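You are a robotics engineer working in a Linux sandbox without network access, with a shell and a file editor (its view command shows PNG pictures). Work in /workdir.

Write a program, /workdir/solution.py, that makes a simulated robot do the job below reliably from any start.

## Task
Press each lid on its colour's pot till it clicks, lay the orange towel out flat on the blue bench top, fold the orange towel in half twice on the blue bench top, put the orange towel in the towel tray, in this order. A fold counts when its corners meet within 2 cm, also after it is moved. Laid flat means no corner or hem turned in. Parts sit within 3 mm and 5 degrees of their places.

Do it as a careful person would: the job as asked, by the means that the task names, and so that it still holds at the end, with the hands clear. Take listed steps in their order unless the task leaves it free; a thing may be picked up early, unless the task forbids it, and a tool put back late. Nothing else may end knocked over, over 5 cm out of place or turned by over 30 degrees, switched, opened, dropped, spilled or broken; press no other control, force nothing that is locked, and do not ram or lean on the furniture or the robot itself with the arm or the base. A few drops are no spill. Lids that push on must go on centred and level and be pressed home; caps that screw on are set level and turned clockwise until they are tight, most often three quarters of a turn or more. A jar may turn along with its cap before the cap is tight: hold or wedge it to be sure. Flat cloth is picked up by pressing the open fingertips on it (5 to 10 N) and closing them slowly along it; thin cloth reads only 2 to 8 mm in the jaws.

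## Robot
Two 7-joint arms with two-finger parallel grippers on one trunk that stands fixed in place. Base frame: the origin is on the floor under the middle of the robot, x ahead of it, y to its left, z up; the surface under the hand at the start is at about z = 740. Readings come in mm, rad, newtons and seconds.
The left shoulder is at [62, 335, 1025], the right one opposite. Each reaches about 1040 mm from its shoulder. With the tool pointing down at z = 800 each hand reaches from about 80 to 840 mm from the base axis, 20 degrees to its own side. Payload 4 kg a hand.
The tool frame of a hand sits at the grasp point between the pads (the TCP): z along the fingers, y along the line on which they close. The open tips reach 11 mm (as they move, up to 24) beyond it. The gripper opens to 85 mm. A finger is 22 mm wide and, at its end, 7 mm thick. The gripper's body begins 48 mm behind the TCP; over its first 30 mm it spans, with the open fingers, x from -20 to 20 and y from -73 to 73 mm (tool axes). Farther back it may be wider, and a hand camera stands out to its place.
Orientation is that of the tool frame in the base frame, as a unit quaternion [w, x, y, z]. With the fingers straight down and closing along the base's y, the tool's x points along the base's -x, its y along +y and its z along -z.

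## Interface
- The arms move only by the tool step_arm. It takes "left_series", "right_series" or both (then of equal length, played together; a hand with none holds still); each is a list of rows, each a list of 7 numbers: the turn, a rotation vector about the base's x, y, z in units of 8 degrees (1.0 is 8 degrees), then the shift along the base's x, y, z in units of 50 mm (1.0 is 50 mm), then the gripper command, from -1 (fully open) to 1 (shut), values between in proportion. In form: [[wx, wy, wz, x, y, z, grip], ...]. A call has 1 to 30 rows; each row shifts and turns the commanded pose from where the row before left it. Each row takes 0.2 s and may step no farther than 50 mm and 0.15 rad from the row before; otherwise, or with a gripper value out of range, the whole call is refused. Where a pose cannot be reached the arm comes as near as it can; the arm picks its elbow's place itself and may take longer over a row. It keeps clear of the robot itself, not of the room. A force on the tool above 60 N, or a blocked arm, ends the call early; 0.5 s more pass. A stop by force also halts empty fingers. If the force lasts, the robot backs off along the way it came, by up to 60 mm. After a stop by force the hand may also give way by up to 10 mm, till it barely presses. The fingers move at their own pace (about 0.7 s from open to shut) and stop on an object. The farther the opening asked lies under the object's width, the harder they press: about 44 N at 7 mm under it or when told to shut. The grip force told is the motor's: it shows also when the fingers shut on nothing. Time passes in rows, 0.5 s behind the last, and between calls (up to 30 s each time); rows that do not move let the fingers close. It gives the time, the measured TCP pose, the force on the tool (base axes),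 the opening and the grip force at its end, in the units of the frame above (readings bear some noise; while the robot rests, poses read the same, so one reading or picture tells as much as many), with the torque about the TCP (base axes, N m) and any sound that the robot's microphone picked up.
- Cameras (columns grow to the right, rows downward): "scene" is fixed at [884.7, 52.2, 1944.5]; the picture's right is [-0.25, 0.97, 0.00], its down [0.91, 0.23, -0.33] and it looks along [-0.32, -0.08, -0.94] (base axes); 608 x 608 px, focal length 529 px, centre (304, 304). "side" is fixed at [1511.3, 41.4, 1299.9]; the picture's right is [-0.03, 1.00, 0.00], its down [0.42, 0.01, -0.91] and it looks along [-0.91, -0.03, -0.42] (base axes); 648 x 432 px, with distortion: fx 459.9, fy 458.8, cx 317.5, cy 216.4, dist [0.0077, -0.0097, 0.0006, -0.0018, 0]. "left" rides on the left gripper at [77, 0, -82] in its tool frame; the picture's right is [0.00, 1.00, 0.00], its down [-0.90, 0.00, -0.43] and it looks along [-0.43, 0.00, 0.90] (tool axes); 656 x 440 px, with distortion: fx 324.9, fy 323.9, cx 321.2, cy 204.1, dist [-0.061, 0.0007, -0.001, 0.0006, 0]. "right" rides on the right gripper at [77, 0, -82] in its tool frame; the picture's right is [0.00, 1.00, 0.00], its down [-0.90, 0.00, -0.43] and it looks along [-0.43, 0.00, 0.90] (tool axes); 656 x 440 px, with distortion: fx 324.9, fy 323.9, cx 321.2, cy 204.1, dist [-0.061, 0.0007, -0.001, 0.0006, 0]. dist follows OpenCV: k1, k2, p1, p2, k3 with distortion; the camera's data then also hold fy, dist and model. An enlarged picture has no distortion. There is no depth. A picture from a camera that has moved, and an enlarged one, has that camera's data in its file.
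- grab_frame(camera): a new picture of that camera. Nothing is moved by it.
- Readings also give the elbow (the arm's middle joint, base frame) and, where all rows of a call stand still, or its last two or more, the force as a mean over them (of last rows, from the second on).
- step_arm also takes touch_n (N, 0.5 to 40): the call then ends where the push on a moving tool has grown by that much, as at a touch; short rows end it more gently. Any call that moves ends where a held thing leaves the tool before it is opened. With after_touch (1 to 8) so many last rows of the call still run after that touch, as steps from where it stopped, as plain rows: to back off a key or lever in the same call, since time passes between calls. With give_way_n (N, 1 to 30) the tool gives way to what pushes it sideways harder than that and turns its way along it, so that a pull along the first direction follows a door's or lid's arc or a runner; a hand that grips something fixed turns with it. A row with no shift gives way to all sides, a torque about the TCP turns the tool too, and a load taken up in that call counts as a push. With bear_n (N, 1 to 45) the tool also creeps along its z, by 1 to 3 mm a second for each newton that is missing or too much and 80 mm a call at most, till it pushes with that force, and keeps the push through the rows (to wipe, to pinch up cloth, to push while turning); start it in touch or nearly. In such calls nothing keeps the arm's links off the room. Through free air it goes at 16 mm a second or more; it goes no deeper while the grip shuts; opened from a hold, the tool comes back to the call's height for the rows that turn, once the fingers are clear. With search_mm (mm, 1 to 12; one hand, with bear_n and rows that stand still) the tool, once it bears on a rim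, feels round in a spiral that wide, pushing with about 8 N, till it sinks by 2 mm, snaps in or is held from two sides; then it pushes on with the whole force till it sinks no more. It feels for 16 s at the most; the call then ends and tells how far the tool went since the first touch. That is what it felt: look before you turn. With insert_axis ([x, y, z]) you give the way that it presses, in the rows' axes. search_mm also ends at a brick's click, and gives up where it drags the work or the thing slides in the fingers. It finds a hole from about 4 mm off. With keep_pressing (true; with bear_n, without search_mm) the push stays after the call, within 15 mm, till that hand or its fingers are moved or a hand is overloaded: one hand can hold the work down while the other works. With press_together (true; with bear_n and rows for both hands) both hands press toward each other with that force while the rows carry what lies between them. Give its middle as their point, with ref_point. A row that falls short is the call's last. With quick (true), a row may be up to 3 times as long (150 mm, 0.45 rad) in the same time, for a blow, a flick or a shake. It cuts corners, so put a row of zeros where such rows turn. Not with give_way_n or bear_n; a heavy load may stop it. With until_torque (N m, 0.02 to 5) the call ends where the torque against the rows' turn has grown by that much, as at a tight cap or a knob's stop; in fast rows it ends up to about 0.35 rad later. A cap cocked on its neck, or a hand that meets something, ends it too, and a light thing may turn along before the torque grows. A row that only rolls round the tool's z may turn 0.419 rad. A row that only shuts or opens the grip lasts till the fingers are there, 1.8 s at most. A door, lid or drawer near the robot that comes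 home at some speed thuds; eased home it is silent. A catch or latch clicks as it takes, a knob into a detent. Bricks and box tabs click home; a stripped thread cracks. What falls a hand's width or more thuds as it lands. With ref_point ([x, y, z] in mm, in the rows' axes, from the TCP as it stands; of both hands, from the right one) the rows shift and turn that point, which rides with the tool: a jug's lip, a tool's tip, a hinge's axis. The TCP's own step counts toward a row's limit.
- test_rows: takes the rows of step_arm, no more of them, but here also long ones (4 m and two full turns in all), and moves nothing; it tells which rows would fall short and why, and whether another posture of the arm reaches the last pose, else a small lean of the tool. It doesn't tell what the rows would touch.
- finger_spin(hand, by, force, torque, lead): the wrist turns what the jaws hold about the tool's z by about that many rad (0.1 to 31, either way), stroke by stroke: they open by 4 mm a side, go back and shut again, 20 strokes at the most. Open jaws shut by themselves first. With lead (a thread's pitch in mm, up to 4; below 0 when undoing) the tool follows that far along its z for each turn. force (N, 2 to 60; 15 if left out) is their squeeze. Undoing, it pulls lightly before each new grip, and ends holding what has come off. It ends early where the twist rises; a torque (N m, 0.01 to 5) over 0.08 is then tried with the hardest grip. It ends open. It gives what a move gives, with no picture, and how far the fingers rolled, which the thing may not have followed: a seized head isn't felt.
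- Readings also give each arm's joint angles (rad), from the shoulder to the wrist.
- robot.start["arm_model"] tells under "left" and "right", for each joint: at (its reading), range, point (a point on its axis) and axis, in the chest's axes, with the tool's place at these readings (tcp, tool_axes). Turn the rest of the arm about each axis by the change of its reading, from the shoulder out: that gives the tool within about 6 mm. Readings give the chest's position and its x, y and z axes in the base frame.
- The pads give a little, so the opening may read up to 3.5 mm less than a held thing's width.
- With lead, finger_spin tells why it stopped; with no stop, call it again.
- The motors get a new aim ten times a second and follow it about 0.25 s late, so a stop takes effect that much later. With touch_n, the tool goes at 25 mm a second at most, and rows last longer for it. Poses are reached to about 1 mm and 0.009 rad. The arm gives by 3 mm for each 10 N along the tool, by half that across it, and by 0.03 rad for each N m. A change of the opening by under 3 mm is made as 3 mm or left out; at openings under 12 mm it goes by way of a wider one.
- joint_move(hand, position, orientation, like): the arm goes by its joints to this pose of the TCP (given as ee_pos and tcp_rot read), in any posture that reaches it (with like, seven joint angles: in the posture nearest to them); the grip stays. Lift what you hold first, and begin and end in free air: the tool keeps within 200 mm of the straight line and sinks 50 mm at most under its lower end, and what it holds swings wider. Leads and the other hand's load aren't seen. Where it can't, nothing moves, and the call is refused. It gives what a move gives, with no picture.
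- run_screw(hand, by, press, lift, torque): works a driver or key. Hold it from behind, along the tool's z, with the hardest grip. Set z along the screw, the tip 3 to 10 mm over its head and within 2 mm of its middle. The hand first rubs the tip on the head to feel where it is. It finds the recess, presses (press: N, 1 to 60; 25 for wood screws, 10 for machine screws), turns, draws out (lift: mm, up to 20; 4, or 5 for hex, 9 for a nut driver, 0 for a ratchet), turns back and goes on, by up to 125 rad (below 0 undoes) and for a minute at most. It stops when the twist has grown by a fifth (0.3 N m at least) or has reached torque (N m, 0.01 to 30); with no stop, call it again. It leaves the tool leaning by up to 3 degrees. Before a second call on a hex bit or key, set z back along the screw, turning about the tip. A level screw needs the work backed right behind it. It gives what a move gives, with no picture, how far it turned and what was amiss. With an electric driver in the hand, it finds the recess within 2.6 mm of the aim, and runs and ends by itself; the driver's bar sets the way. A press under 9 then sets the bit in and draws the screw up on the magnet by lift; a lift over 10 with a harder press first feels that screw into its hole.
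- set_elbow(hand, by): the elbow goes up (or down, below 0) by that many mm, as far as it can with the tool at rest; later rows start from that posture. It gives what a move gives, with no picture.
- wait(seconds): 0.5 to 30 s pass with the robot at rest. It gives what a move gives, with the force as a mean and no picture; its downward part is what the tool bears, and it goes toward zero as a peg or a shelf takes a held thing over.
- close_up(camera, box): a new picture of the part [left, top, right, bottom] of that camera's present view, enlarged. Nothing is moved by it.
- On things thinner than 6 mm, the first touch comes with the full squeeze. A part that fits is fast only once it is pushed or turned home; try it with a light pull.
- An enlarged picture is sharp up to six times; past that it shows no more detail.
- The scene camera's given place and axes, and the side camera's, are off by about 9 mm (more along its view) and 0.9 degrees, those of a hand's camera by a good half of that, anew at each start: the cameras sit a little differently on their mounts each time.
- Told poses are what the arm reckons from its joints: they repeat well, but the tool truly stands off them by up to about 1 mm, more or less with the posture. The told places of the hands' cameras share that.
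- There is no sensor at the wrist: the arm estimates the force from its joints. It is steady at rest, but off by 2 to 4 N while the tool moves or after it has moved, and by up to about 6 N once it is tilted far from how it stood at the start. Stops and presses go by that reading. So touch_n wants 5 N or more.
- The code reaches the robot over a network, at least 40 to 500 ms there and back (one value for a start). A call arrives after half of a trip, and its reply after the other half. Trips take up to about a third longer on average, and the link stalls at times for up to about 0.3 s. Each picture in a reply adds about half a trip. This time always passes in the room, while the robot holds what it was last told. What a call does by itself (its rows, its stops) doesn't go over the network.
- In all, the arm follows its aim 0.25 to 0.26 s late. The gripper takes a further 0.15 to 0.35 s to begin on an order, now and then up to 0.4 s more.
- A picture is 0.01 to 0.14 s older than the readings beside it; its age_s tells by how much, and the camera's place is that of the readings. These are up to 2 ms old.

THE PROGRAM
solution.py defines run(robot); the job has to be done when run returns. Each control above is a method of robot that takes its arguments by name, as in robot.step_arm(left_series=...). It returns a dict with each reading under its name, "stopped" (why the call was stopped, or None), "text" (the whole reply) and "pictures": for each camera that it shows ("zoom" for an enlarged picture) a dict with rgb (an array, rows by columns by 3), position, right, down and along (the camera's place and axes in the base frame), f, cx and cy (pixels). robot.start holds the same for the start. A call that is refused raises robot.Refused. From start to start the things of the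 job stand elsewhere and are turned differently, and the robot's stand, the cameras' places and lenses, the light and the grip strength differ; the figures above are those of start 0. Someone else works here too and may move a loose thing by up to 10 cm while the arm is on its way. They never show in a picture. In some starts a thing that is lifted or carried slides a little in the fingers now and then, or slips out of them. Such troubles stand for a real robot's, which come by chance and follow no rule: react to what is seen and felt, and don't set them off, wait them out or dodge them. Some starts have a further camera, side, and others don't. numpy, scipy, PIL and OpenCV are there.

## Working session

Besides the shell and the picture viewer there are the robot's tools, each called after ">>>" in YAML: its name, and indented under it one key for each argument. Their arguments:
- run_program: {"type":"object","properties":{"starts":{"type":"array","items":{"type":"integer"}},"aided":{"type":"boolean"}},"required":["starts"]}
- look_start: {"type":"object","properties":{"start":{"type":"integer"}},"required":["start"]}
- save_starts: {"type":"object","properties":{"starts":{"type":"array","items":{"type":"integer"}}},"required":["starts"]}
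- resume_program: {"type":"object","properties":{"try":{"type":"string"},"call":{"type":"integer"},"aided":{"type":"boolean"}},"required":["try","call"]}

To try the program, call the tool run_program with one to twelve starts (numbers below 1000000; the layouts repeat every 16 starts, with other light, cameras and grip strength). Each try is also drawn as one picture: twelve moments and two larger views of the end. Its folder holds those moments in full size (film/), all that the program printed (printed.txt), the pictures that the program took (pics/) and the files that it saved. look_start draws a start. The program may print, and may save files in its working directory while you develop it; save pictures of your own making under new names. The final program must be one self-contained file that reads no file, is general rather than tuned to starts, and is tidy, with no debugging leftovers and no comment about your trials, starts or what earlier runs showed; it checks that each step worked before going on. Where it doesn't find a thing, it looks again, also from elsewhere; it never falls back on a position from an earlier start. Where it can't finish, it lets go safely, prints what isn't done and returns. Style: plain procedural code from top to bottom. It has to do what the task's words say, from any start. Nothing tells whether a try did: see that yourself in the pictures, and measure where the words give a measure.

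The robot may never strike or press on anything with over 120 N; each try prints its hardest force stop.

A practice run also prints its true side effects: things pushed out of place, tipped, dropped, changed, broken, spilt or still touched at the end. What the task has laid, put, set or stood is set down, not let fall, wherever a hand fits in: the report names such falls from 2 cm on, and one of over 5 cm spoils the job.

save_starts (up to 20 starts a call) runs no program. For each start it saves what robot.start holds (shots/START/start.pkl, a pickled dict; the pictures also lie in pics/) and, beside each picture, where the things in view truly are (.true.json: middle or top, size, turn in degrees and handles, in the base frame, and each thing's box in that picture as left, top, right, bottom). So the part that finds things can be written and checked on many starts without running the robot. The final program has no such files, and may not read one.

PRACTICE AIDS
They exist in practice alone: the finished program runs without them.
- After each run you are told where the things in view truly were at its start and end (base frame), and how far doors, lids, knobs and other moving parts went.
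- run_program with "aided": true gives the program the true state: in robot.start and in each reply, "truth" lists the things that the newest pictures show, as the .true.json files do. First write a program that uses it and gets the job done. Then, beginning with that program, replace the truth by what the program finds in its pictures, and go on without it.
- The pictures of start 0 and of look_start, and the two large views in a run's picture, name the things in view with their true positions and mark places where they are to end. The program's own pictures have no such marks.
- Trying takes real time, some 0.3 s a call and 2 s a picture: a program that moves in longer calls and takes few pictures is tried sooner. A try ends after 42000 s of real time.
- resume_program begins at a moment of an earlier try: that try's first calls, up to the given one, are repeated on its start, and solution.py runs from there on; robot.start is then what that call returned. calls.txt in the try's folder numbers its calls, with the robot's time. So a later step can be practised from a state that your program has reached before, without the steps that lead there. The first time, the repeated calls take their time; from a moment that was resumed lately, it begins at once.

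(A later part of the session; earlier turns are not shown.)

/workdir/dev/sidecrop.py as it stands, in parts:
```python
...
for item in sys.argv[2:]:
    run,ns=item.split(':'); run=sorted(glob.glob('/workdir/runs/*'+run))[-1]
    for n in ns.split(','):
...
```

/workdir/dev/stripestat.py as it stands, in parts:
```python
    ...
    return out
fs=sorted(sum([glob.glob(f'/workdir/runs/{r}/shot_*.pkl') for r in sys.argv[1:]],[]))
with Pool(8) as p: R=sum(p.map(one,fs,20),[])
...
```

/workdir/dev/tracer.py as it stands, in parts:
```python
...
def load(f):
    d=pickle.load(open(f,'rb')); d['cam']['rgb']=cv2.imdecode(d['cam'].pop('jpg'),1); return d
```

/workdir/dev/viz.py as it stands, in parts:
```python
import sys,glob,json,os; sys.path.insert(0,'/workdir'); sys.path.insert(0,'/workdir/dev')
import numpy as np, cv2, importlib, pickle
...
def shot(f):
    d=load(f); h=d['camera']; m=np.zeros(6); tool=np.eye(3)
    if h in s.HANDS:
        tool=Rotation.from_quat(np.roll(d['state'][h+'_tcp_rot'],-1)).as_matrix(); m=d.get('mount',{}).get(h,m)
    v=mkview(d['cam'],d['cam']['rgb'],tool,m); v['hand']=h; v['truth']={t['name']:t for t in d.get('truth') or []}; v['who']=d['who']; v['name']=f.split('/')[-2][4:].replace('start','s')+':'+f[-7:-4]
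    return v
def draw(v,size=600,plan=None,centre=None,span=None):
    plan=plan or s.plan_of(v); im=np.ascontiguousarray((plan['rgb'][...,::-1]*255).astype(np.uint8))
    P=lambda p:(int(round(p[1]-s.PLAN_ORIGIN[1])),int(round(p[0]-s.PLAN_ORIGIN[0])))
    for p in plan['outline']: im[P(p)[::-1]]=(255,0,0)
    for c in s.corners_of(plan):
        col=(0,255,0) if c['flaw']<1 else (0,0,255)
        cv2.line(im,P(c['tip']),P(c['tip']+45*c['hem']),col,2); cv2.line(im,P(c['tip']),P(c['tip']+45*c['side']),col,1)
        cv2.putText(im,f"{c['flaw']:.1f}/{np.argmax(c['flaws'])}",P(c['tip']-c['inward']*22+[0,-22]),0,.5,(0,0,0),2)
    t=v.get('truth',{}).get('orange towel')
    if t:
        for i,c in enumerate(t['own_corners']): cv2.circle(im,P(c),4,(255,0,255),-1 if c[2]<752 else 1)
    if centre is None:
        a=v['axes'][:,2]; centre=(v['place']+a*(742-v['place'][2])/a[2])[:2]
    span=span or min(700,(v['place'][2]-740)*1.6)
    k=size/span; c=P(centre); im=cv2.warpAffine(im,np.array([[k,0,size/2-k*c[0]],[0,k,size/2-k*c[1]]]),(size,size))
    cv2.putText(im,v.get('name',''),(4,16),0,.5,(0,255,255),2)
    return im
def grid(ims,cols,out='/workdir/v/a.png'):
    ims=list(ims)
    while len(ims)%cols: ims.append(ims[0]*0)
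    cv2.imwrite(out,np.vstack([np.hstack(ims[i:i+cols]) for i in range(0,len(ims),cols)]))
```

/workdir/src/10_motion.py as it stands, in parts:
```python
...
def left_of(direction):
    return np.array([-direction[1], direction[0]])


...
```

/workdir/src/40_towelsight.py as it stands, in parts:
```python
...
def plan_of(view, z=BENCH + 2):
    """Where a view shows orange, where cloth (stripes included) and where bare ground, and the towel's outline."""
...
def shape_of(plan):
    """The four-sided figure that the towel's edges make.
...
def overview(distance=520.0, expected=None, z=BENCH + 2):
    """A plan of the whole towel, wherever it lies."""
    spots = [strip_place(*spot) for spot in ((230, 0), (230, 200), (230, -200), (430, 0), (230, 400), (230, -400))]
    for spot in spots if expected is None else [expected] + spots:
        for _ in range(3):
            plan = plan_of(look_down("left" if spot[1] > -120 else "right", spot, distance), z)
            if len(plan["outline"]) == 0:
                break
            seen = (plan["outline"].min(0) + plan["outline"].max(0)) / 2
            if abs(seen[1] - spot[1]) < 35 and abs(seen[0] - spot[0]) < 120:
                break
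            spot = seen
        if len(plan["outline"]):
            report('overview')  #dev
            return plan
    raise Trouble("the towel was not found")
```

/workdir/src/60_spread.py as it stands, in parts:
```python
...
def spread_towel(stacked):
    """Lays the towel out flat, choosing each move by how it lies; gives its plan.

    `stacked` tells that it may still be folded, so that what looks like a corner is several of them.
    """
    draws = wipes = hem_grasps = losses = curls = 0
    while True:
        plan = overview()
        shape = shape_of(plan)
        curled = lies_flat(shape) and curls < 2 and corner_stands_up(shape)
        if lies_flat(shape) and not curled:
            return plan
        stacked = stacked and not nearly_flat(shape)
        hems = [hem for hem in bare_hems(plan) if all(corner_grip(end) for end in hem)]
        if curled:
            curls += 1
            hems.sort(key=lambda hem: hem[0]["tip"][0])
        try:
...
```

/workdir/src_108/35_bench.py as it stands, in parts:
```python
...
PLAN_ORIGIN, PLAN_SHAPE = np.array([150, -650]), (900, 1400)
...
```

View /workdir/v/a.png

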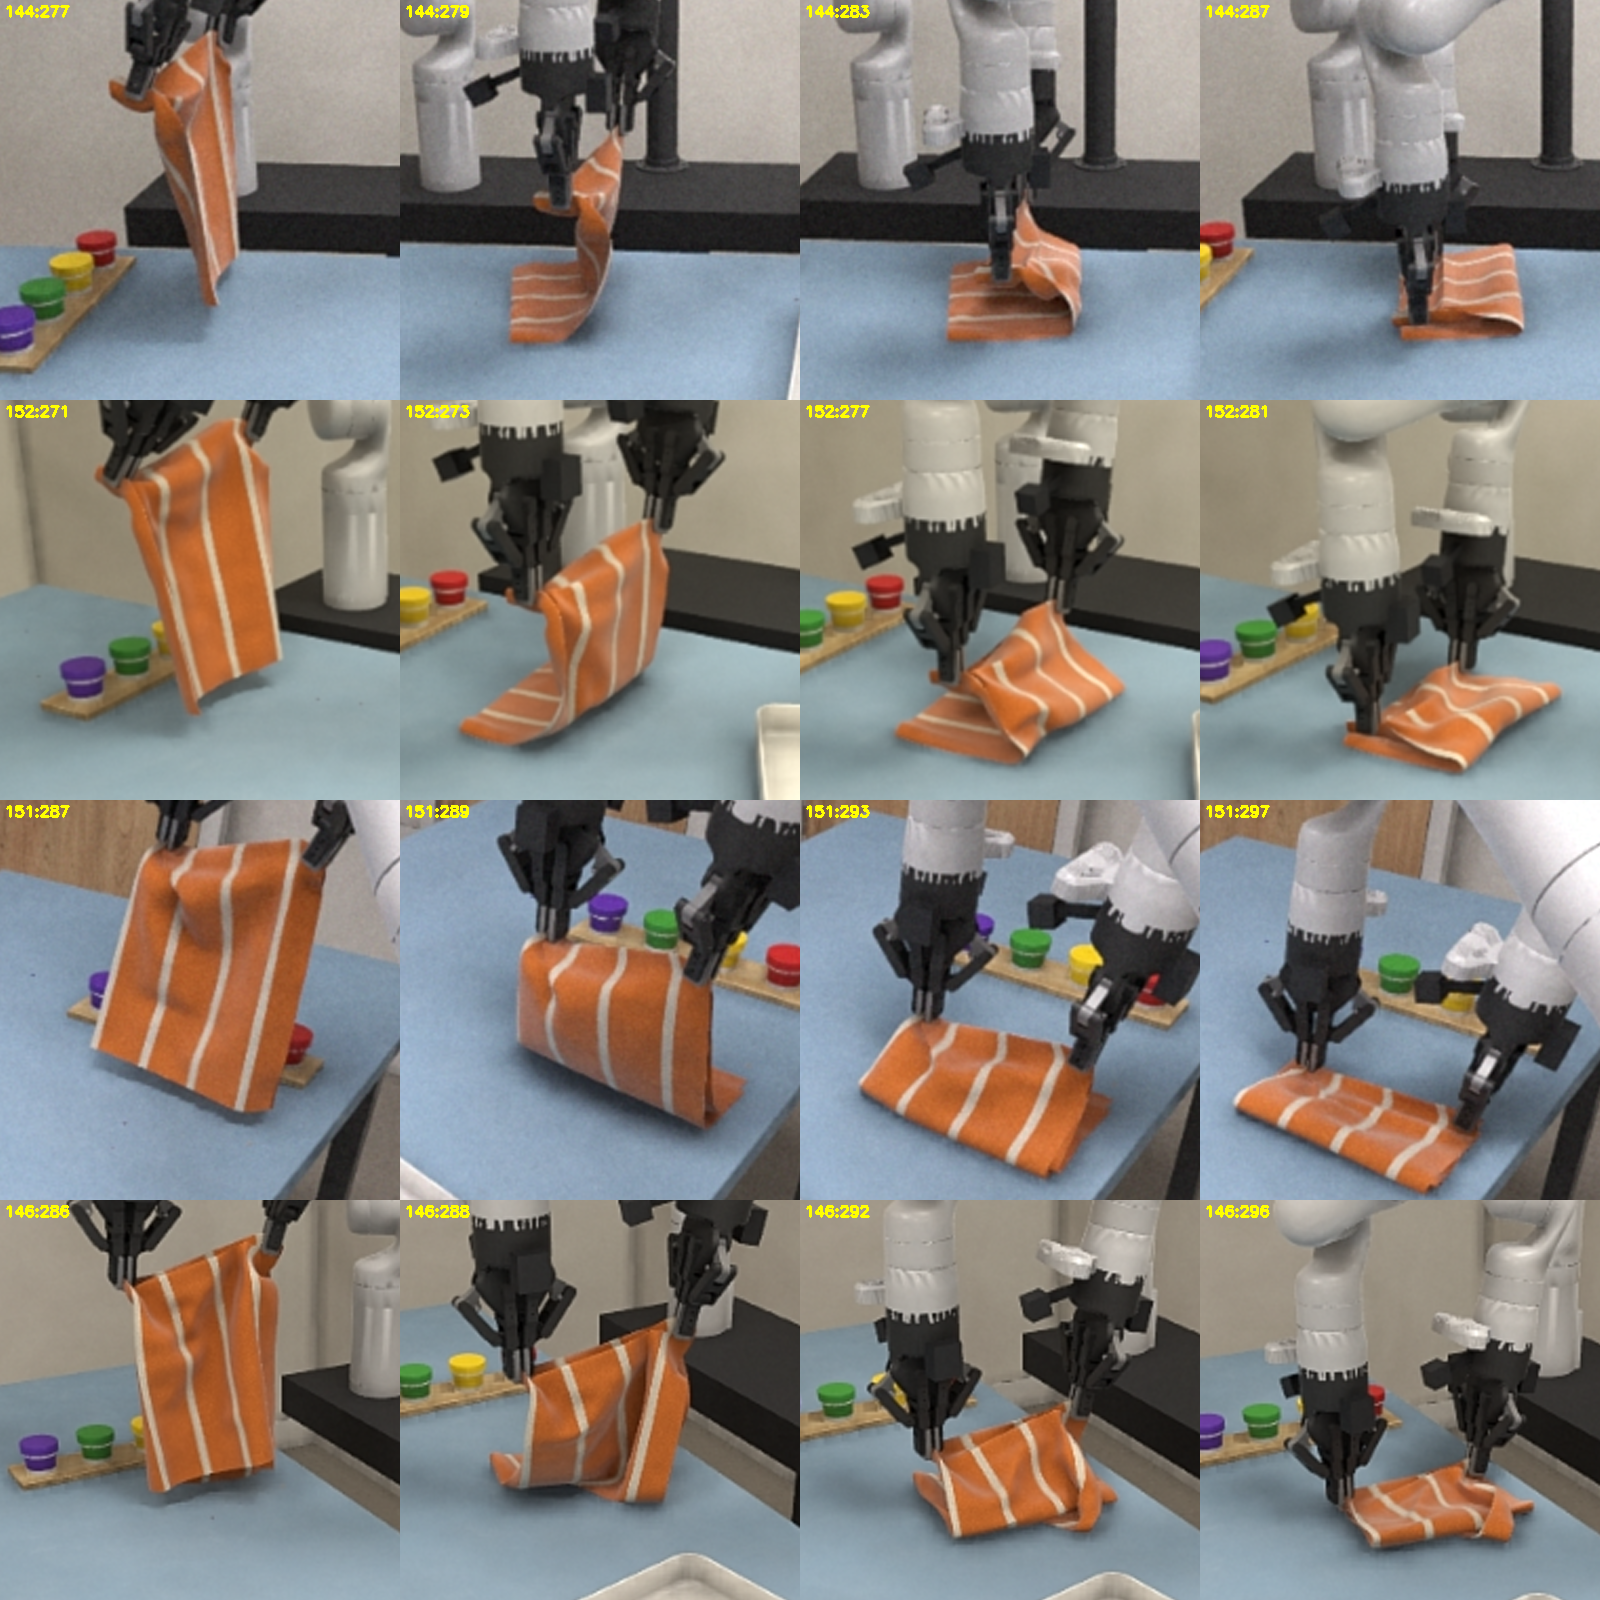

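```bash
cd /workdir && cat > dev/curl2.py <<'E'
import sys; sys.path.insert(0,'/workdir/dev')
from viz import *
ims=[]
for run in sorted(sum((glob.glob('/workdir/runs/'+g) for g in sys.argv[1:]),[])):
    prev=None
    for f in sorted(glob.glob(run+'/shot_*.pkl')):
        d=pickle.load(open(f,'rb'))
        if 'overview' in ' '.join(d['who']) or 'look_down' in d['who']: prev=f
        if 'corner_stands_up' in d['who']:
            a=shot(prev); b=shot(f); pa=s.plan_of(a); pb=s.plan_of(b); sh=s.shape_of(pa); al=sh['along']; lf=s.left_of(al)
            c=min(sh['corners'],key=lambda c:c@(al+lf)); o=np.array(b['truth']['orange towel']['own_corners']); near=o[np.linalg.norm(o[:,:2]-c,axis=1)<45]
            def prof(p):
                q=(p['outline']-c)@np.column_stack([al,lf]); q=q[q[:,0]<60]
                return np.array([-q[np.abs(q[:,1]-y)<3,0].min() if (np.abs(q[:,1]-y)<3).any() else np.nan for y in (0,5,10,15,20,30,40,60,80,100)])
            print(b['name'],'z',near[:,2]-740,np.round(prof(pb)-prof(pa)),np.round(prof(pb)))
            im=np.ascontiguousarray((pb['rgb'][...,::-1]*255).astype(np.uint8)); k=3; cc=(c-s.PLAN_ORIGIN)[::-1]
            for p in pa['outline']: im[int(p[0]-s.PLAN_ORIGIN[0]),int(p[1]-s.PLAN_ORIGIN[1])]=(255,0,0)
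            im=cv2.warpAffine(im,np.array([[k,0,80-k*cc[0]],[0,k,100-k*cc[1]]]),(320,260)); cv2.putText(im,b['name']+' z%d'%(near[:,2].max()-740),(4,16),0,.5,(0,255,255),2); ims.append(im)
grid(ims,5)
E
python3 dev/curl2.py '112*' '111*'
```

```text
s140:041 z [8. 1. 1. 3.] [ 0. 10. 11. 11. 10.  6.  5.  5.  7. 10.] [-1.  9. 11. 13. 12.  8.  7.  7. 10. 15.]
s138:241 z [1.] [13. -3. -3. -2.  1.  3.  2. -4. -2.  0.] [-8. -6. -6. -5. -1.  3.  1. -5. -3. -1.]
s138:303 z [3. 2. 2. 4.] [-1. -3. -3. -2.  0.  1. -1.  1.  5. 13.] [-3. -3. -3. -2.  1.  2.  0.  2.  6. 14.]
s139:278 z [1.] [4. 4. 4. 5. 4. 2. 1. 1. 2. 3.] [3. 4. 4. 6. 5. 3. 1. 2. 3. 5.]
s140:251 z [1.] [1. 1. 2. 2. 2. 2. 1. 1. 2. 0.] [-1. -1.  0.  0.  0.  0. -1.  0.  1. -0.]
s141:265 z [1.] [-2.  0.  0.  0.  0.  0.  0.  0.  3.  4.] [-19.  -1.  -1.  -1.  -1.  -1.  -2.  -2.   2.   2.]
s143:220 z [2.] [4. 3. 3. 4. 4. 3. 1. 3. 3. 2.] [3. 3. 3. 4. 4. 3. 1. 3. 3. 3.]
s144:237 z [1.] [ 6.  1.  0.  0.  0.  0. -1.  7.  0.  2.] [-1. -0. -1. -1. -2. -3. -5.  7. -1.  1.]
s144:371 z [2.] [ 4.  4.  5.  5.  4.  0. -0.  5.  1.  0.] [ 1.  3.  4.  4.  3. -2. -3.  5. -0. -1.]
s146:246 z [6.] [ 4.  5.  5.  4.  3.  0. -1.  1.  2. -1.] [ 4.  6.  6.  4.  3. -1. -3. -0.  3. -2.]
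s146:420 z [24.] [-58.   5.   7.   6.   3.   1.  -1.  -1.  -1.  -1.] [-59.   6.   9.   8.   4.   1.  -1.  -1.  -0.  -1.]
s150:282 z [5.] [ 6.  6.  6.  6.  6.  5.  2.  2. -0.  1.] [6. 6. 6. 6. 6. 5. 2. 3. 3. 4.]
s151:248 z [9.] [6. 6. 5. 2. 1. 1. 3. 1. 1. 1.] [4. 6. 5. 3. 1. 1. 3. 1. 2. 1.]
s151:309 z [ 3.  1.  1. 18.] [11. 18. 17. 13. 10.  5.  5.  6.  7.  5.] [ 8. 16. 16. 13. 10.  7.  8.  9. 11.  9.]
s152:232 z [1.] [2. 1. 2. 2. 2. 2. 1. 1. 3. 1.] [-2. -2. -1. -1. -1. -0. -1. -0.  2.  1.]
s153:281 z [1.] [16.  0.  0.  1.  1.  2.  3.  0.  3.  2.] [-4. -2. -2. -2. -1. -0.  1. -2.  1.  1.]
s155:285 z [1.] [2. 2. 2. 3. 3. 2. 2. 1. 3. 5.] [-1.  1.  2.  3.  3.  2.  1.  1.  5.  7.]
```

View /workdir/v/a.png

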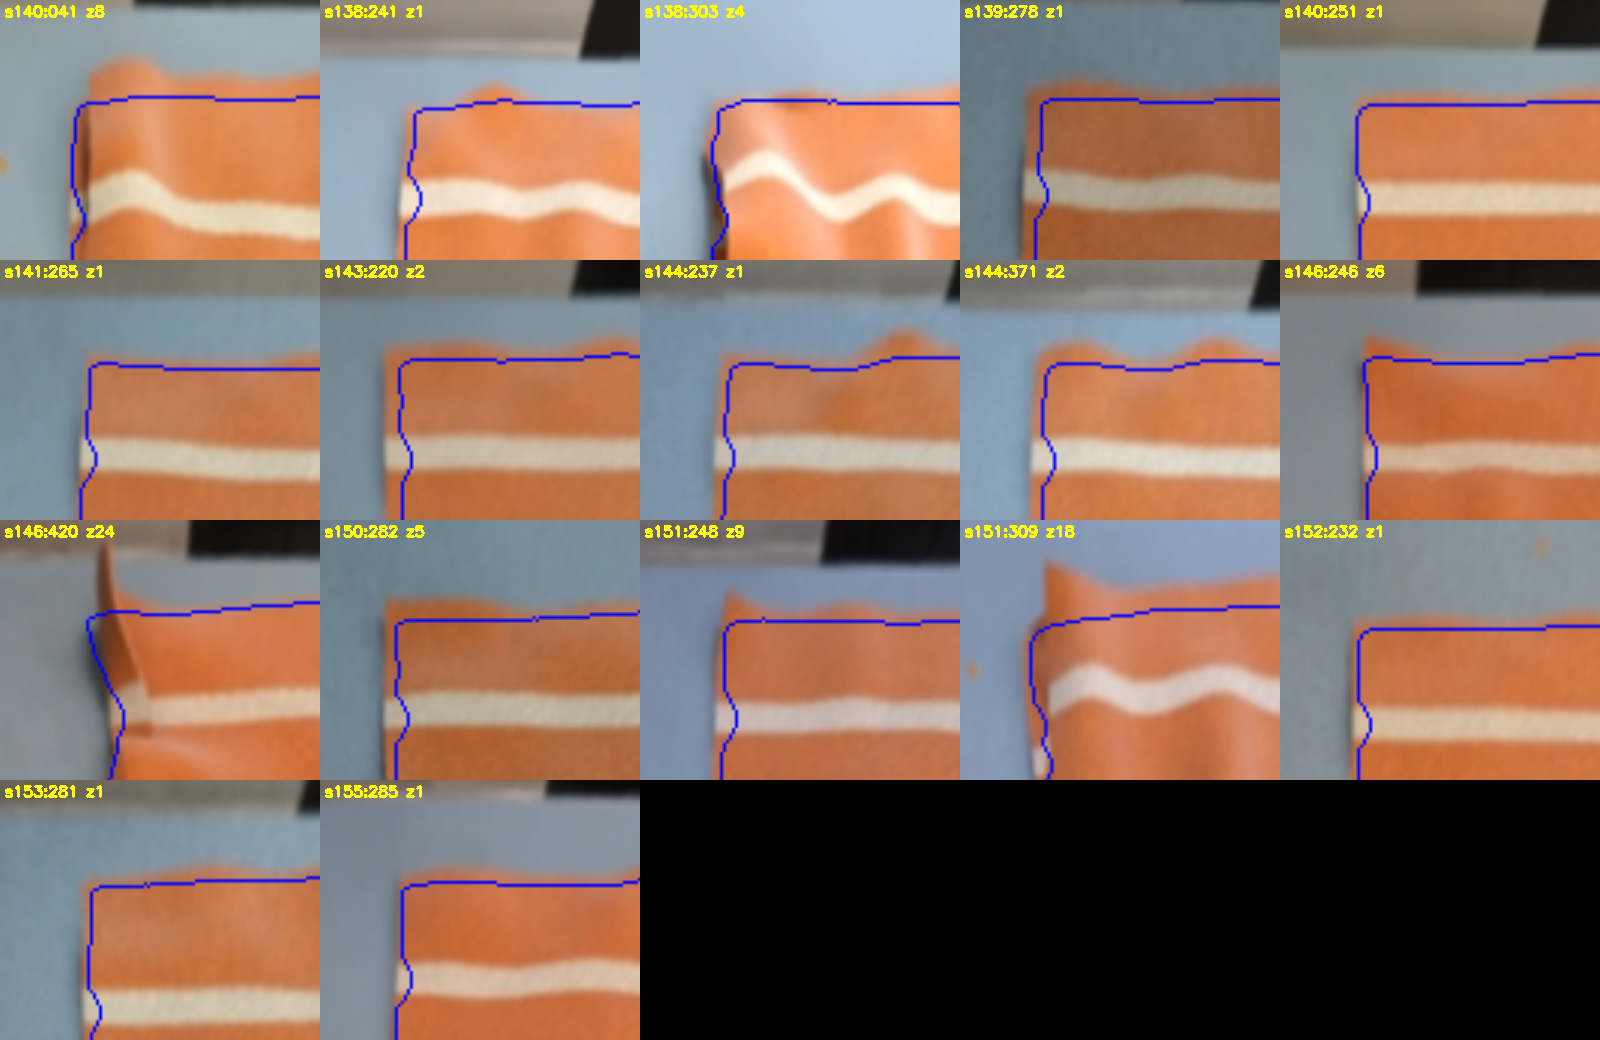

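```bash
cd /workdir && ls && wc -l src/* && cat src/70_fold.py
```

```text
build.py
dev
pics
runs
shots
solution.py
src
src_028
src_037
src_038
src_052
src_056
src_064
src_067
src_079
src_080
src_095
src_097
src_108
src_old1
start0
v
  228 src/10_motion.py
   79 src/20_seeing.py
  274 src/30_lids.py
  110 src/35_bench.py
  198 src/40_towelsight.py
  282 src/50_handling.py
  243 src/60_spread.py
  277 src/70_fold.py
   24 src/90_run.py
 1715 total


# ---------------------------------------------------------------- folding it and putting it away

FOLDED_ONCE = np.array([TOWEL_WIDTH, TOWEL_LENGTH / 2])
FOLDED_TWICE = np.array([TOWEL_LENGTH / 2, TOWEL_WIDTH / 2])
GRIP_MARGIN = 20.0                   # between a hold on a crease and the towel's edge
EDGE_DEPTH = 40.0                    # how far in from its side the folded towel is held
TOWEL_TIME = 2500.0                  # seconds after which no fresh attempt at the towel is begun

# Ways to leave a hold, as steps outward, upward and in the opening: tipping its ridge over, or letting it sink.
TIPPING = ((5, 0, 10), (10, 1, 20), (15, 2, 30), (22, 5, 30), (29, 9, 30), (34, 16, 30), (36, 32, 30), (36, 60, 30))
SINKING = ((4, 0, 10), (9, 0, 20), (14, 0, 30), (19, 0, 40), (19, 4, 40), (19, 12, 40), (19, 24, 40), (19, 40, 40))

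# The way of the holds in the second fold, with a look between its stretches: to the left, height, lag of the left hand.
FOLD_PATH = (((-148, 264, 11), (-24, 238, 11), (20, 216, 11), (62, 172, 11)), ((94, 134, 11), (92, 126, 10), (56, 82, 6)),
             ((26, 42, 2), (-11, 9, 0)))

# The way of the hold into the tray: its place along and across the tray, its height, and how the towel then lies turned.
TRAY_PATH = ((-76, -90, 62, 50), (-68, -30, 44, 42), (-45, 35, 34, 30), (10, 59, 30, 10), (66, 60, 28, -4), (78, 60, 13, -6))


def neatly_folded(shape, sizes, slack=0):
    """Whether the layers lie on each other so well that they cover hardly more than one of them does."""
    excess = shape["sizes"] - sizes
    return max(-excess.min() - 20, excess.max() - 5, *(shape["ends"] - 15), *(shape["gaps"] - 14), 4 * shape["stray"] - 16) < slack


def corners_meet(plan):
    """Whether the four corners of the twice folded towel lie within 2 cm of each other.

    Where they do not, they make steps in its outline, or one layer sticks out and widens the hems' end.
    """
    shape = shape_of(plan)
    points = plan["outline"] @ np.column_stack([shape["along"], left_of(shape["along"])])
    end = points[points[:, 0] < points[:, 0].min() + 50]
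    stack = end[end[:, 1] < end[:, 1].min() + 60]
    steps = length(stack[np.argmin(stack @ [5, 1])] - stack[np.argmin(stack @ [1, 5])])
    note('meet', round(steps, 1), round(np.ptp(end[:, 1]), 1))  #dev
    return neatly_folded(shape, FOLDED_TWICE, 18) and steps < 23.5 and np.ptp(end[:, 1]) < FOLDED_TWICE[1] + 9.5


def leave_holds(ways):
    """Lets go with each hand by its steps, in its outward direction."""
    tracks = [[leant_out(hand, shifted(aim[hand], [*(way * outward), rise], opening)) for way, rise, opening in steps]
              for hand, (outward, steps) in ways.items()]
    move(*[dict(zip(ways, poses)) for poses in zip(*tracks)])
    report('released')  #dev


def take_middle(plan, shape):
    """Pinches the flat towel at both ends of its middle line; tells whether it has them.

    The stripe near that line serves as a mark, which each hand finds again from close by.
    """
    along, line = shape["along"], left_of(shape["along"])
    ends = {hand: shape["centre"] + SIDE[hand] * line * (TOWEL_WIDTH / 2 - GRIP_MARGIN) for hand in HANDS}
    to_stripe = np.mean([on_stripe(plan, end, along) - end for end in ends.values()], axis=0)

    def grips():
        return {hand: (end, -along, -SIDE[hand] * line) for hand, end in ends.items()}

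    hover(pressing_poses(grips(), PINCH_OPENING))
    seen = {hand: plan_of(snap(hand)) for hand in HANDS}
    if not all(undisturbed(plan, close_plan) for close_plan in seen.values()):
        return False
    note('middle', np.round(to_stripe, 1), [np.round(on_stripe(seen[hand], end + to_stripe, along) - to_stripe - end, 1) for hand, end in ends.items()])  #dev
    ends = {hand: on_stripe(seen[hand], end + to_stripe, along) - to_stripe for hand, end in ends.items()}
    return pinch(grips(), 8)


def fold_across(plan):
    """Folds the flat towel hem to hem, with the crease away from the robot; gives its plan."""
    for _ in range(3):
        shape = shape_of(plan)
        if not lies_flat(shape):
            break
        if take_middle(plan, shape):
            toward_left_arm = np.clip(-20 - state["middle"], 0, max(0, state["half width"] - 167))
            crease, span = strip_place(max(232, 560 - state["near"]), toward_left_arm), held_line()[1]
            path = laying_path(crease, heading(0), TOWEL_LENGTH / 2 - 8)
            hoist(path[0][0], path[0][1] + 18, span, 90)
            carry(both_holding(*path[0], span), {"rows": 3}, step=20)
            carry(*[both_holding(*station, span) for station in path[1:]], step=18)
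            leave_holds(dict.fromkeys(HANDS, (heading(0), TIPPING)))
            return overview(430, crease - [100, 0])
        plan = overview()
    raise Lost


def sweep_poses(hand, edge, inward, depth, yaw, pile):
    """Poses that keep a fingertip `depth` in from an edge, on cloth `pile` high, while the other sweeps in on the bench.

    The hand leans along the edge only where its reach demands it, as the lowest layer slips under a slanting fingertip.
    """
    along, widest = left_of(inward), min(depth + 16, OPEN)
    for slant in sorted(range(-40, 41, 2), key=abs):
        poses = []
        for width in np.linspace(widest, 0, round(widest / 4) + 1):
            tilt = min(6, np.degrees(np.arctan(pile / (width + 7))))
            at = tips_pose(edge + (depth - width / 2) * inward, 0, yaw, width, slant * along + tilt * inward)
            poses.append(shifted(at, [0, 0, 11 * (np.sin(np.radians(abs(slant))) - np.sin(np.radians(length(at[3:5])))) - 2]))
        if all(within_reach(hand, at) for at in (shifted(poses[0], [0, 0, 45]), shifted(poses[-1], [0, 0, EASING]))):
            return poses
    raise Lost


def holds_all_layers(hand, inward, thickest):
    """Whether the hand squeezes its cloth flat and has left no layer lying on the bench outside its fingers."""
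    outside_fingers = patch(fingertips(hand)[:2], unit(tool_axes(aim[hand])[:2, 0]), range(-2, 13, 2), -inward, range(18, 27, 2))
    seen = share(plan_of(snap(hand)), "orange", outside_fingers)
    note('layers', hand, thickness(hand), round(seen, 2))  #dev
    return has_cloth(hand) and thickness(hand) < thickest and seen < 0.3


def take_edges(plan, edges, line, thickest):
    """Takes all layers of the towel at an edge with each hand and lifts them a little; tells whether it has them.

    Loose layers do not follow a pinch from above, so one fingertip pins them and the other sweeps them up against it.
    """
    empty = list(edges)
    for count in range(3):
        hover({hand: sweep_poses(hand, *edges[hand])[0] for hand in empty})
        seen = {hand: plan_of(snap(hand), BENCH + 3) for hand in empty}
        if plan and not count and not all(undisturbed(plan, close_plan) for close_plan in seen.values()):
            return False
        if "right" in edges and not count:
            note('edge was', np.round(edges['right'][0], 1))  #dev
            edges["right"] = (edge_near(seen["right"], *edges["right"][:2], 20), *edges["right"][1:])
            note('edge is', np.round(edges['right'][0], 1))  #dev
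        tracks = {hand: sweep_poses(hand, *edges[hand]) for hand in empty}
        touch_down({hand: tracks[hand][0] for hand in empty}, 12)
        report('down')  #dev
        rows = max(len(tracks[hand]) for hand in empty)
        move({"rows": 4}, *[{hand: shifted(tracks[hand][max(0, len(tracks[hand]) - left)], [0, 0, aim[hand][2] - tracks[hand][0][2]])
                             for hand in empty} for left in range(rows - 1, 0, -1)], bear_n=10)
        report('shut')  #dev
        ease_up({hand: (edges[hand][0], None, -SIDE[hand] * line) for hand in empty}, thickest)
        move({hand: leant_out(hand, shifted(aim[hand], [0, 0, BENCH + 32 - fingertips(hand)[2]])) for hand in edges}, step=10)
        report('eased')  #dev
        empty = [hand for hand in edges if not holds_all_layers(hand, edges[hand][1], thickest + 0.4 + count)]
        if not empty:
            return True
        move({hand: shifted(aim[hand], [0, 0, -24]) for hand in edges}, step=10)
        for hand in empty if count < 2 else edges:
            leave_holds({hand: (-edges[hand][1], SINKING)})
            press_ridge(hand, -edges[hand][1])
    return False


def press_ridge(hand, outward):
    """Flattens what is left of a hold on an edge, from where the hand has left it."""
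    at = aim[hand]
    report('before press')  #dev
    move({hand: shifted(at, [*(8 * outward), -16])}, {hand: shifted(at, [*(14 * outward), -44]), "step": 6}, {"rows": 2}, step=20)
    report('pressed')  #dev
    move({hand: shifted(at, [*(14 * outward), 0])}, step=20)
    report('after press')  #dev


def turned(vector, angle):
    return vector[0] * heading(angle) + vector[1] * heading(angle + 90)


def side_holds(holds, corner, angle, way, height, lag):
    """Poses that hold the towel's side `way` to the left of where it would lie with its corner at that place and angle.

    The left hand has the stiff first crease, which bends in a wider arc, so it stays lower and lags by an angle.
    """
    places = {hand: corner + turned([0, way], angle) + turned(hold, angle - lag) for hand, hold in holds.items()}
    heights = {"right": height, "left": height - np.interp(height, (20, 110), (0, 29))}
    return kept_apart(places, lambda hand, lean: holding(hand, places[hand], heights[hand], -SIDE[hand] * heading(angle - lag), lean))


def free_corner(expected, angle):
    """Place and angle of the hems' corner of the lower half, as the right hand sees it past the cloth that it holds."""
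    plan = plan_of(snap("right"))
    start, line, scatter = fit_line(np.array([edge_near(plan, expected + way * heading(angle), heading(angle + 90), 70)
                                              for way in (40, 60, 80, 100)]))
    on_side = start + (expected - start) @ line * line
    corner = edge_near(plan, on_side + 20 * left_of(line), line, 40) - 20 * left_of(line)
    note('corner', np.round(corner), round(angle_of(line), 1), round(scatter, 1))  #dev
    return (corner, angle_of(line)) if scatter < 3 and line @ heading(angle) > 0.94 else (expected, angle)


def lay_doubled(holds, start, start_angle):
    """Lays the hanging towel's lower half down to the left, then comes back and puts the held corners on the free ones."""
    corner, angle = np.array([start[0], state["middle"] - 17]), 0
    way, _, lag = FOLD_PATH[0][0]
    carry(*[side_holds(holds, start + part * (corner + [0, way] - start), (1 - part) * start_angle, 0, 40 + part * 242, part * lag)
            for part in np.linspace(0.2, 1, 5)], {"rows": 3}, step=30)
    report('hanging')  #dev
    for index, stations in enumerate(FOLD_PATH):
        if index:
            corner, angle = free_corner(corner, angle)
        carry(*[side_holds(holds, corner, angle, *station) for station in stations], step=16)
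        report('station')  #dev
    leave_holds({"left": (heading(angle), TIPPING)})
    leave_holds({"right": (heading(angle - 90), SINKING)})
    press_ridge("right", heading(angle - 90))
    return corner + turned(FOLDED_TWICE / 2, angle)


def fold_again(plan):
    """Folds the doubled towel side to side, with the crease to the left; gives its plan."""
    for count in range(4):
        shape = shape_of(plan)
        if not neatly_folded(shape, FOLDED_ONCE, 20 if count else 5):
            break
        angle = wrap(angle_of(shape["along"]) + 90, 180)
        line, across = heading(angle), heading(angle + 90)
        hem, crease = (nearest(shape["corners"], shape["centre"] + way * line - 110 * across, 200) for way in (-100, 100))
        edges = {"right": (hem + 14 * line, across, EDGE_DEPTH, angle + 180, 2),
                 "left": (crease + (GRIP_MARGIN + 6) * across, heading(angle + 188), 22, angle + 98, 2)}
        if take_edges(None if count else plan, edges, line, 5.4):
            hem = edges["right"][0] - 14 * line
            holds = {hand: turned(fingertips(hand)[:2] - hem, -angle) for hand in HANDS}
            plan = overview(400, lay_doubled(holds, hem, angle))
            note('STAGE fold2')  #dev
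            if corners_meet(plan) and not corner_stands_up(shape_of(plan)):
                return plan
            break
        plan = overview(430, shape["centre"])
    raise Lost


def draw_into_tray(angle):
    """Draws the held towel, which lies at that angle, over the bench and the tray's rim; hanging, its layers would part."""
    centre, along, _ = state["tray"]
    tray_angle = angle_of(along)
    start = np.array([*turned(fingertips("left")[:2] - centre, -tray_angle), 30, angle - tray_angle])
    at_wall = np.array([min(-72, start[0] / 2 - 33), -165, 58, 50])
    carry(*[{"left": holding("left", centre + turned(place, tray_angle), height, -heading(tray_angle + turn))}
            for *place, height, turn in ((2 * start + at_wall) / 3, at_wall, *TRAY_PATH)], step=14)
    report('laid')  #dev
    leave_holds({"left": (along, SINKING)})


def put_in_tray(plan):
    """Takes the folded towel into the tray by the corner where its creases meet, and checks that it lies there as neatly."""
    find_tray([state["tray"][0]] + tray_spots())
    for count in range(4):
        shape = shape_of(plan)
        along, angle = shape["along"], angle_of(shape["along"])
        edge = nearest(shape["corners"], shape["centre"] + turned(FOLDED_TWICE / 2, angle), 200) - 27 * left_of(along)
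        if take_edges(None if count else plan, {"left": (edge, -along, 32, angle + 90, 4)}, along, 12):
            draw_into_tray(angle)
            plan = overview(400, state["tray"][0], BENCH + 6)
            if corners_meet(plan) and max(outside("tray", point) for point in plan["outline"]) < 3:
                return
            break
        plan = overview(400, shape["centre"])
        if not corners_meet(plan):
            break
    raise Lost


def see_to_towel():
    """Spreads, folds and puts away the towel, beginning again wherever a step has gone wrong."""
    find_free_strip()
    state["deadline"] = state["reply"]["time"] + TOWEL_TIME
    stacked = False
    while state["reply"]["time"] < state["deadline"]:
        plan = spread_towel(stacked)
        note('STAGE flat')  #dev
        try:
            plan = fold_across(plan)
            note('STAGE fold1')  #dev
            plan = fold_again(plan)
            put_in_tray(plan)
            note('STAGE tray')  #dev
            return
        except Lost:
            note('LOST', __import__('traceback').format_exc().split('File')[-2:])  #dev
            put_down()
            stacked = True
    raise Trouble("the towel did not come out neatly folded")
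```

```bash
cd /workdir && cat src/10_motion.py src/90_run.py && cat dev/expB.py && cat build.py
```

```text
"""Caps the four paint pots, then spreads the towel, folds it twice and lays it in the tray.

Lengths are in mm and angles in degrees, in the base frame. A pose of a hand is an array of seven:
the place of its TCP (3), the lean of its fingers toward x and y (2), its yaw and its opening.
"""
import cv2
import numpy as np
from scipy.optimize import least_squares
from scipy.spatial.transform import Rotation

HANDS = ("left", "right")
SIDE = {"left": 1, "right": -1}
OTHER = {"left": "right", "right": "left"}
SHOULDER = {"left": np.array([62.0, 335.0, 1025.0]), "right": np.array([62.0, -335.0, 1025.0])}
UPPER_ARM, FOREARM, HAND_LENGTH = 421.0, 314.0, 310.0
FINGERS_DOWN = np.diag([-1.0, 1.0, -1.0])
CAMERA_PLACE = np.array([77.0, 0.0, -82.0])
SIGHT_LINE = np.array([-0.391, 0.0, 0.921])   # through a hand camera's picture, a little above its middle
UP = np.array([0.0, 0.0, 1.0])
BENCH = 740.0
OPEN, FINGER_WIDTH = 85.0, 22.0

state = {}   # the robot, its latest reply, and what has been found out about the room
aim = {}     # the pose that each hand was last brought to
mount = {}   # how each hand camera sits off its told place: a shift and a turn in tool axes


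class Trouble(Exception):
    """The job cannot go on."""


# ---------------------------------------------------------------- geometry

def length(vector):
    return float(np.linalg.norm(vector))


def unit(vector):
    return np.asarray(vector, float) / max(length(vector), 1e-9)


def heading(angle):
    return np.array([np.cos(np.radians(angle)), np.sin(np.radians(angle))])


def left_of(direction):
    return np.array([-direction[1], direction[0]])


def angle_of(vector):
    return float(np.degrees(np.arctan2(vector[1], vector[0])))


def wrap(angle, period=360):
    return (angle + period / 2) % period - period / 2


def bearing(hand, place):
    """The direction from the hand's shoulder to a place."""
    return angle_of(np.asarray(place)[:2] - SHOULDER[hand][:2])


def pose(place, z, yaw, opening, lean=(0, 0)):
    return np.array([place[0], place[1], z, lean[0], lean[1], yaw, opening], float)


def shifted(old, shift=(0, 0, 0), opening=None):
    new = old.copy()
    new[:len(shift)] += shift
    if opening is not None:
        new[6] = opening
    return new


def tool_axes(at):
    lean = Rotation.from_rotvec([at[4], -at[3], 0], degrees=True)
    return (lean * Rotation.from_euler("z", at[5], degrees=True)).as_matrix() @ FINGERS_DOWN


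def tip_reach(opening):
    """How far the fingertips stand beyond the TCP."""
    return np.sqrt(57.15 ** 2 - (opening / 2 - 6) ** 2) - 32.85


def within_reach(hand, at):
    """Whether the arm gets there with its elbow up, neither stretched out nor too bent at the wrist."""
    fingers = tool_axes(at)[:, 2]
    wrist = at[:3] - HAND_LENGTH * fingers - SHOULDER[hand]
    far = length(wrist)
    if not 260 < far < 712:
        return False
    bend = np.arccos((FOREARM ** 2 + far ** 2 - UPPER_ARM ** 2) / (2 * FOREARM * far))
    rise = np.arctan2(wrist[2], length(wrist[:2])) - bend
    forearm = np.append(unit(wrist[:2]) * np.cos(rise), np.sin(rise))
    return forearm @ fingers > np.cos(np.radians(103))


def leant_out(hand, at):
    """The pose with its fingers leant away from the shoulder, or toward it, as far as reaching it takes."""
    outward = heading(bearing(hand, at))
    for lean in sorted(range(-30, 80, 2), key=abs):
        new = shifted(at, [0, 0, 0, *(lean * outward)])
        if within_reach(hand, new):
            return new
    return at


# ---------------------------------------------------------------- motion

def reading(hand, name):
    return np.array(state["reply"][hand + "_" + name], float)


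def measured_axes(hand):
    return Rotation.from_quat(np.roll(reading(hand, "tcp_rot"), -1)).as_matrix()


def adopt_measured_pose(hand):
    axes = measured_axes(hand)
    lean = unit(axes[:2, 2]) * np.degrees(np.arccos(np.clip(-axes[2, 2], -1, 1)))
    upright = Rotation.from_rotvec([-lean[1], lean[0], 0], degrees=True).as_matrix() @ axes
    yaw = aim[hand][5] + wrap(angle_of(-upright[:, 0]) - aim[hand][5])
    aim[hand] = np.array([*reading(hand, "ee_pos"), *lean, yaw, aim[hand][6]])


def row_between(old, new):
    turn = Rotation.from_matrix(tool_axes(new) @ tool_axes(old).T).as_rotvec(degrees=True)
    grip = np.clip(1 - 2 * new[6] / OPEN, -1, 1)
    return [round(float(value), 6) for value in (*(turn / 8), *((new[:3] - old[:3]) / 50), grip)]


def move(*legs, step=45.0, **options):
    """Moves through the legs and tells whether the end was reached.

    A leg is a dict of poses by hand. It may also set its own "step" a row, or its least number of "rows".
    """
    hands = [hand for hand in HANDS if any(hand in leg for leg in legs)]
    track = [{hand: aim[hand] for hand in hands}]
    for leg in legs:
        start = track[-1]
        change = {hand: leg.get(hand, start[hand]) - start[hand] for hand in hands}
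        rows = max(max(length(way[:3]) / leg.get("step", step), (length(way[3:5]) + abs(way[5])) / 8)
                   for way in change.values())
        rows = max(leg.get("rows", 1), int(np.ceil(rows - 1e-6)))
        for row in range(1, rows + 1):
            track.append({hand: shifted(start[hand], way[:6] * row / rows, start[hand][6] + way[6])
                          for hand, way in change.items()})
    state["told"] = ""
    for first in range(0, len(track) - 1, 30):
        part = track[first:first + 31]
        series = {hand + "_series": [row_between(old[hand], new[hand]) for old, new in zip(part, part[1:])]
                  for hand in hands}
        state["reply"] = state["robot"].step_arm(**series, **options)
        state["told"] += state["reply"]["text"]
        aim.update(part[-1])
        cut_short = bool(state["reply"]["stopped"]) or "out of reach" in state["reply"]["text"]
        if cut_short:
            break
    for hand in HANDS:
        adopt_measured_pose(hand)
    return not cut_short


def set_opening(hands, opening):
    move({hand: shifted(aim[hand], opening=opening) for hand in hands})


def swing_to(hand, at):
    """Goes to a pose in free air by the joints, which also brings the elbow up."""
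    posture = [-np.radians(bearing(hand, at)), 0.45, 0.0, 1.5, 0.0, 1.2, 0.0]
    orientation = np.roll(Rotation.from_matrix(tool_axes(at)).as_quat(), 1)
    try:
        state["reply"] = state["robot"].joint_move(
            hand=hand, position=at[:3].tolist(), orientation=orientation.tolist(), like=posture)
    except state["robot"].Refused:
        return False
    aim[hand] = shifted(at, opening=aim[hand][6])
    adopt_measured_pose(hand)
    return length(aim[hand][:3] - at[:3]) < 10


def raise_elbow(hand):
    try:
        state["reply"] = state["robot"].set_elbow(hand=hand, by=200)
    except state["robot"].Refused:
        pass


def travel(hand, to, height=870.0):
    """Takes an empty hand to a pose, crossing the bench at a safe height; tells whether it got there."""
    def raised(at):
        return leant_out(hand, shifted(at, [0, 0, max(0.0, height - at[2])]))

    def cross():
        return move(*[{hand: raised(at)} for at in (aim[hand], to) if at[2] < height - 1], {hand: to})

    if cross():
        return True
    for arm in HANDS:
        raise_elbow(arm)
    if cross():
        return True
    move({hand: shifted(aim[hand], [0, 0, max(0.0, 930 - aim[hand][2])])})
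    above = raised(shifted(to, [0, 0, max(0.0, 930 - to[2])]))
    return swing_to(hand, above) and move({hand: to})


def rest_pose(hand):
    place = SHOULDER[hand][:2] + [330, SIDE[hand] * 220]
    return pose(place, 1000, bearing(hand, place) + 180, OPEN)


def park(hand):
    if length(aim[hand][:3] - rest_pose(hand)[:3]) > 30:
        travel(hand, rest_pose(hand))


def take_over(robot):
    """Starts both arms off from their resting places with the elbows up."""
    state.clear()
    state.update(robot=robot, reply=robot.start, told="", twist={})
    for hand in HANDS:
        aim[hand] = pose((0, 0), 0, 180, OPEN)
        mount[hand] = np.zeros(6)
        adopt_measured_pose(hand)
    for hand in HANDS:
        if not swing_to(hand, rest_pose(hand)):
            park(hand)


def run(robot):
    robot = Trace(robot); globals()['note'] = robot.note  #dev
    take_over(robot)
    steps = [(cap_pots, "pressing all lids on"), (see_to_towel, "spreading and folding the towel and putting it in the tray")]
    try:
        while steps:
            steps[0][0]()
            del steps[0]
        print("The lids are on, and the towel lies folded in the tray.")
    except Trouble as trouble:
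        print(f"Stopped, as {trouble}. Not done:", "; ".join(words for _, words in steps))
    for hand in HANDS:
        park(hand)


def side_view():  #dev
    if 'side' in state["robot"].start["pictures"]: state["robot"].grab_frame(camera="side")  #dev
def report(tag):  #dev
    for t in state['reply'].get('truth', []):  #dev
        if t['name'] == 'orange towel':  #dev
            o = np.array(t['own_corners']); d = lambda i, j: round(length(o[i] - o[j]))  #dev
            note('REPORT', tag, 'hems', d(0, 1), d(3, 2), 'sides', d(0, 3), d(1, 2), 'diag', d(0, 2), d(1, 3), 'top', t['top_z'], 'open', t['lies_open'], np.round(o - [0, 0, 740]).astype(int).tolist())  #dev
TOWEL_TIME = 480
def report(tag):
    for t in state['reply'].get('truth', []):
        if t['name'] == 'orange towel':
            o = np.array(t['own_corners']); d = lambda i, j: round(length(o[i] - o[j]))
            note('REPORT', tag, 'hems', d(0, 1), d(3, 2), 'sides', d(0, 3), d(1, 2), 'diag', d(0, 2), d(1, 3), 'top', t['top_z'], 'open', t['lies_open'], np.round(o - [0, 0, 740]).astype(int).tolist())
    if tag in ('eased','hanging','station'): side_view()
_move=move
def move(*a,**k):
    if state['reply']['time']>state.get('deadline',1e9)+40:
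        state['deadline']=1e9; raise Trouble('hard stop')
    return _move(*a,**k)
"""build.py [final] [runfile]: joins src/*.py into solution.py"""
import sys,glob,re
final='final' in sys.argv
alt=[a for a in sys.argv[1:] if a.endswith('.py')]
files=sorted(glob.glob('/workdir/src/[0-9]*.py'))
text=''.join(open(f).read() for f in files)+''.join('\n\n'+open(f).read() for f in alt)
if final: text=''.join(l for l in text.splitlines(True) if not l.rstrip().endswith('#dev'))
else: text=text.replace('import cv2\n',"import sys; sys.path.insert(0,'/workdir/dev')\nfrom tracer import Trace\nnote=lambda *a:None\nimport cv2\n",1)
open('/workdir/solution.py','w').write(text)
compile(text,'solution.py','exec'); print(len(text.splitlines()),'lines')
```

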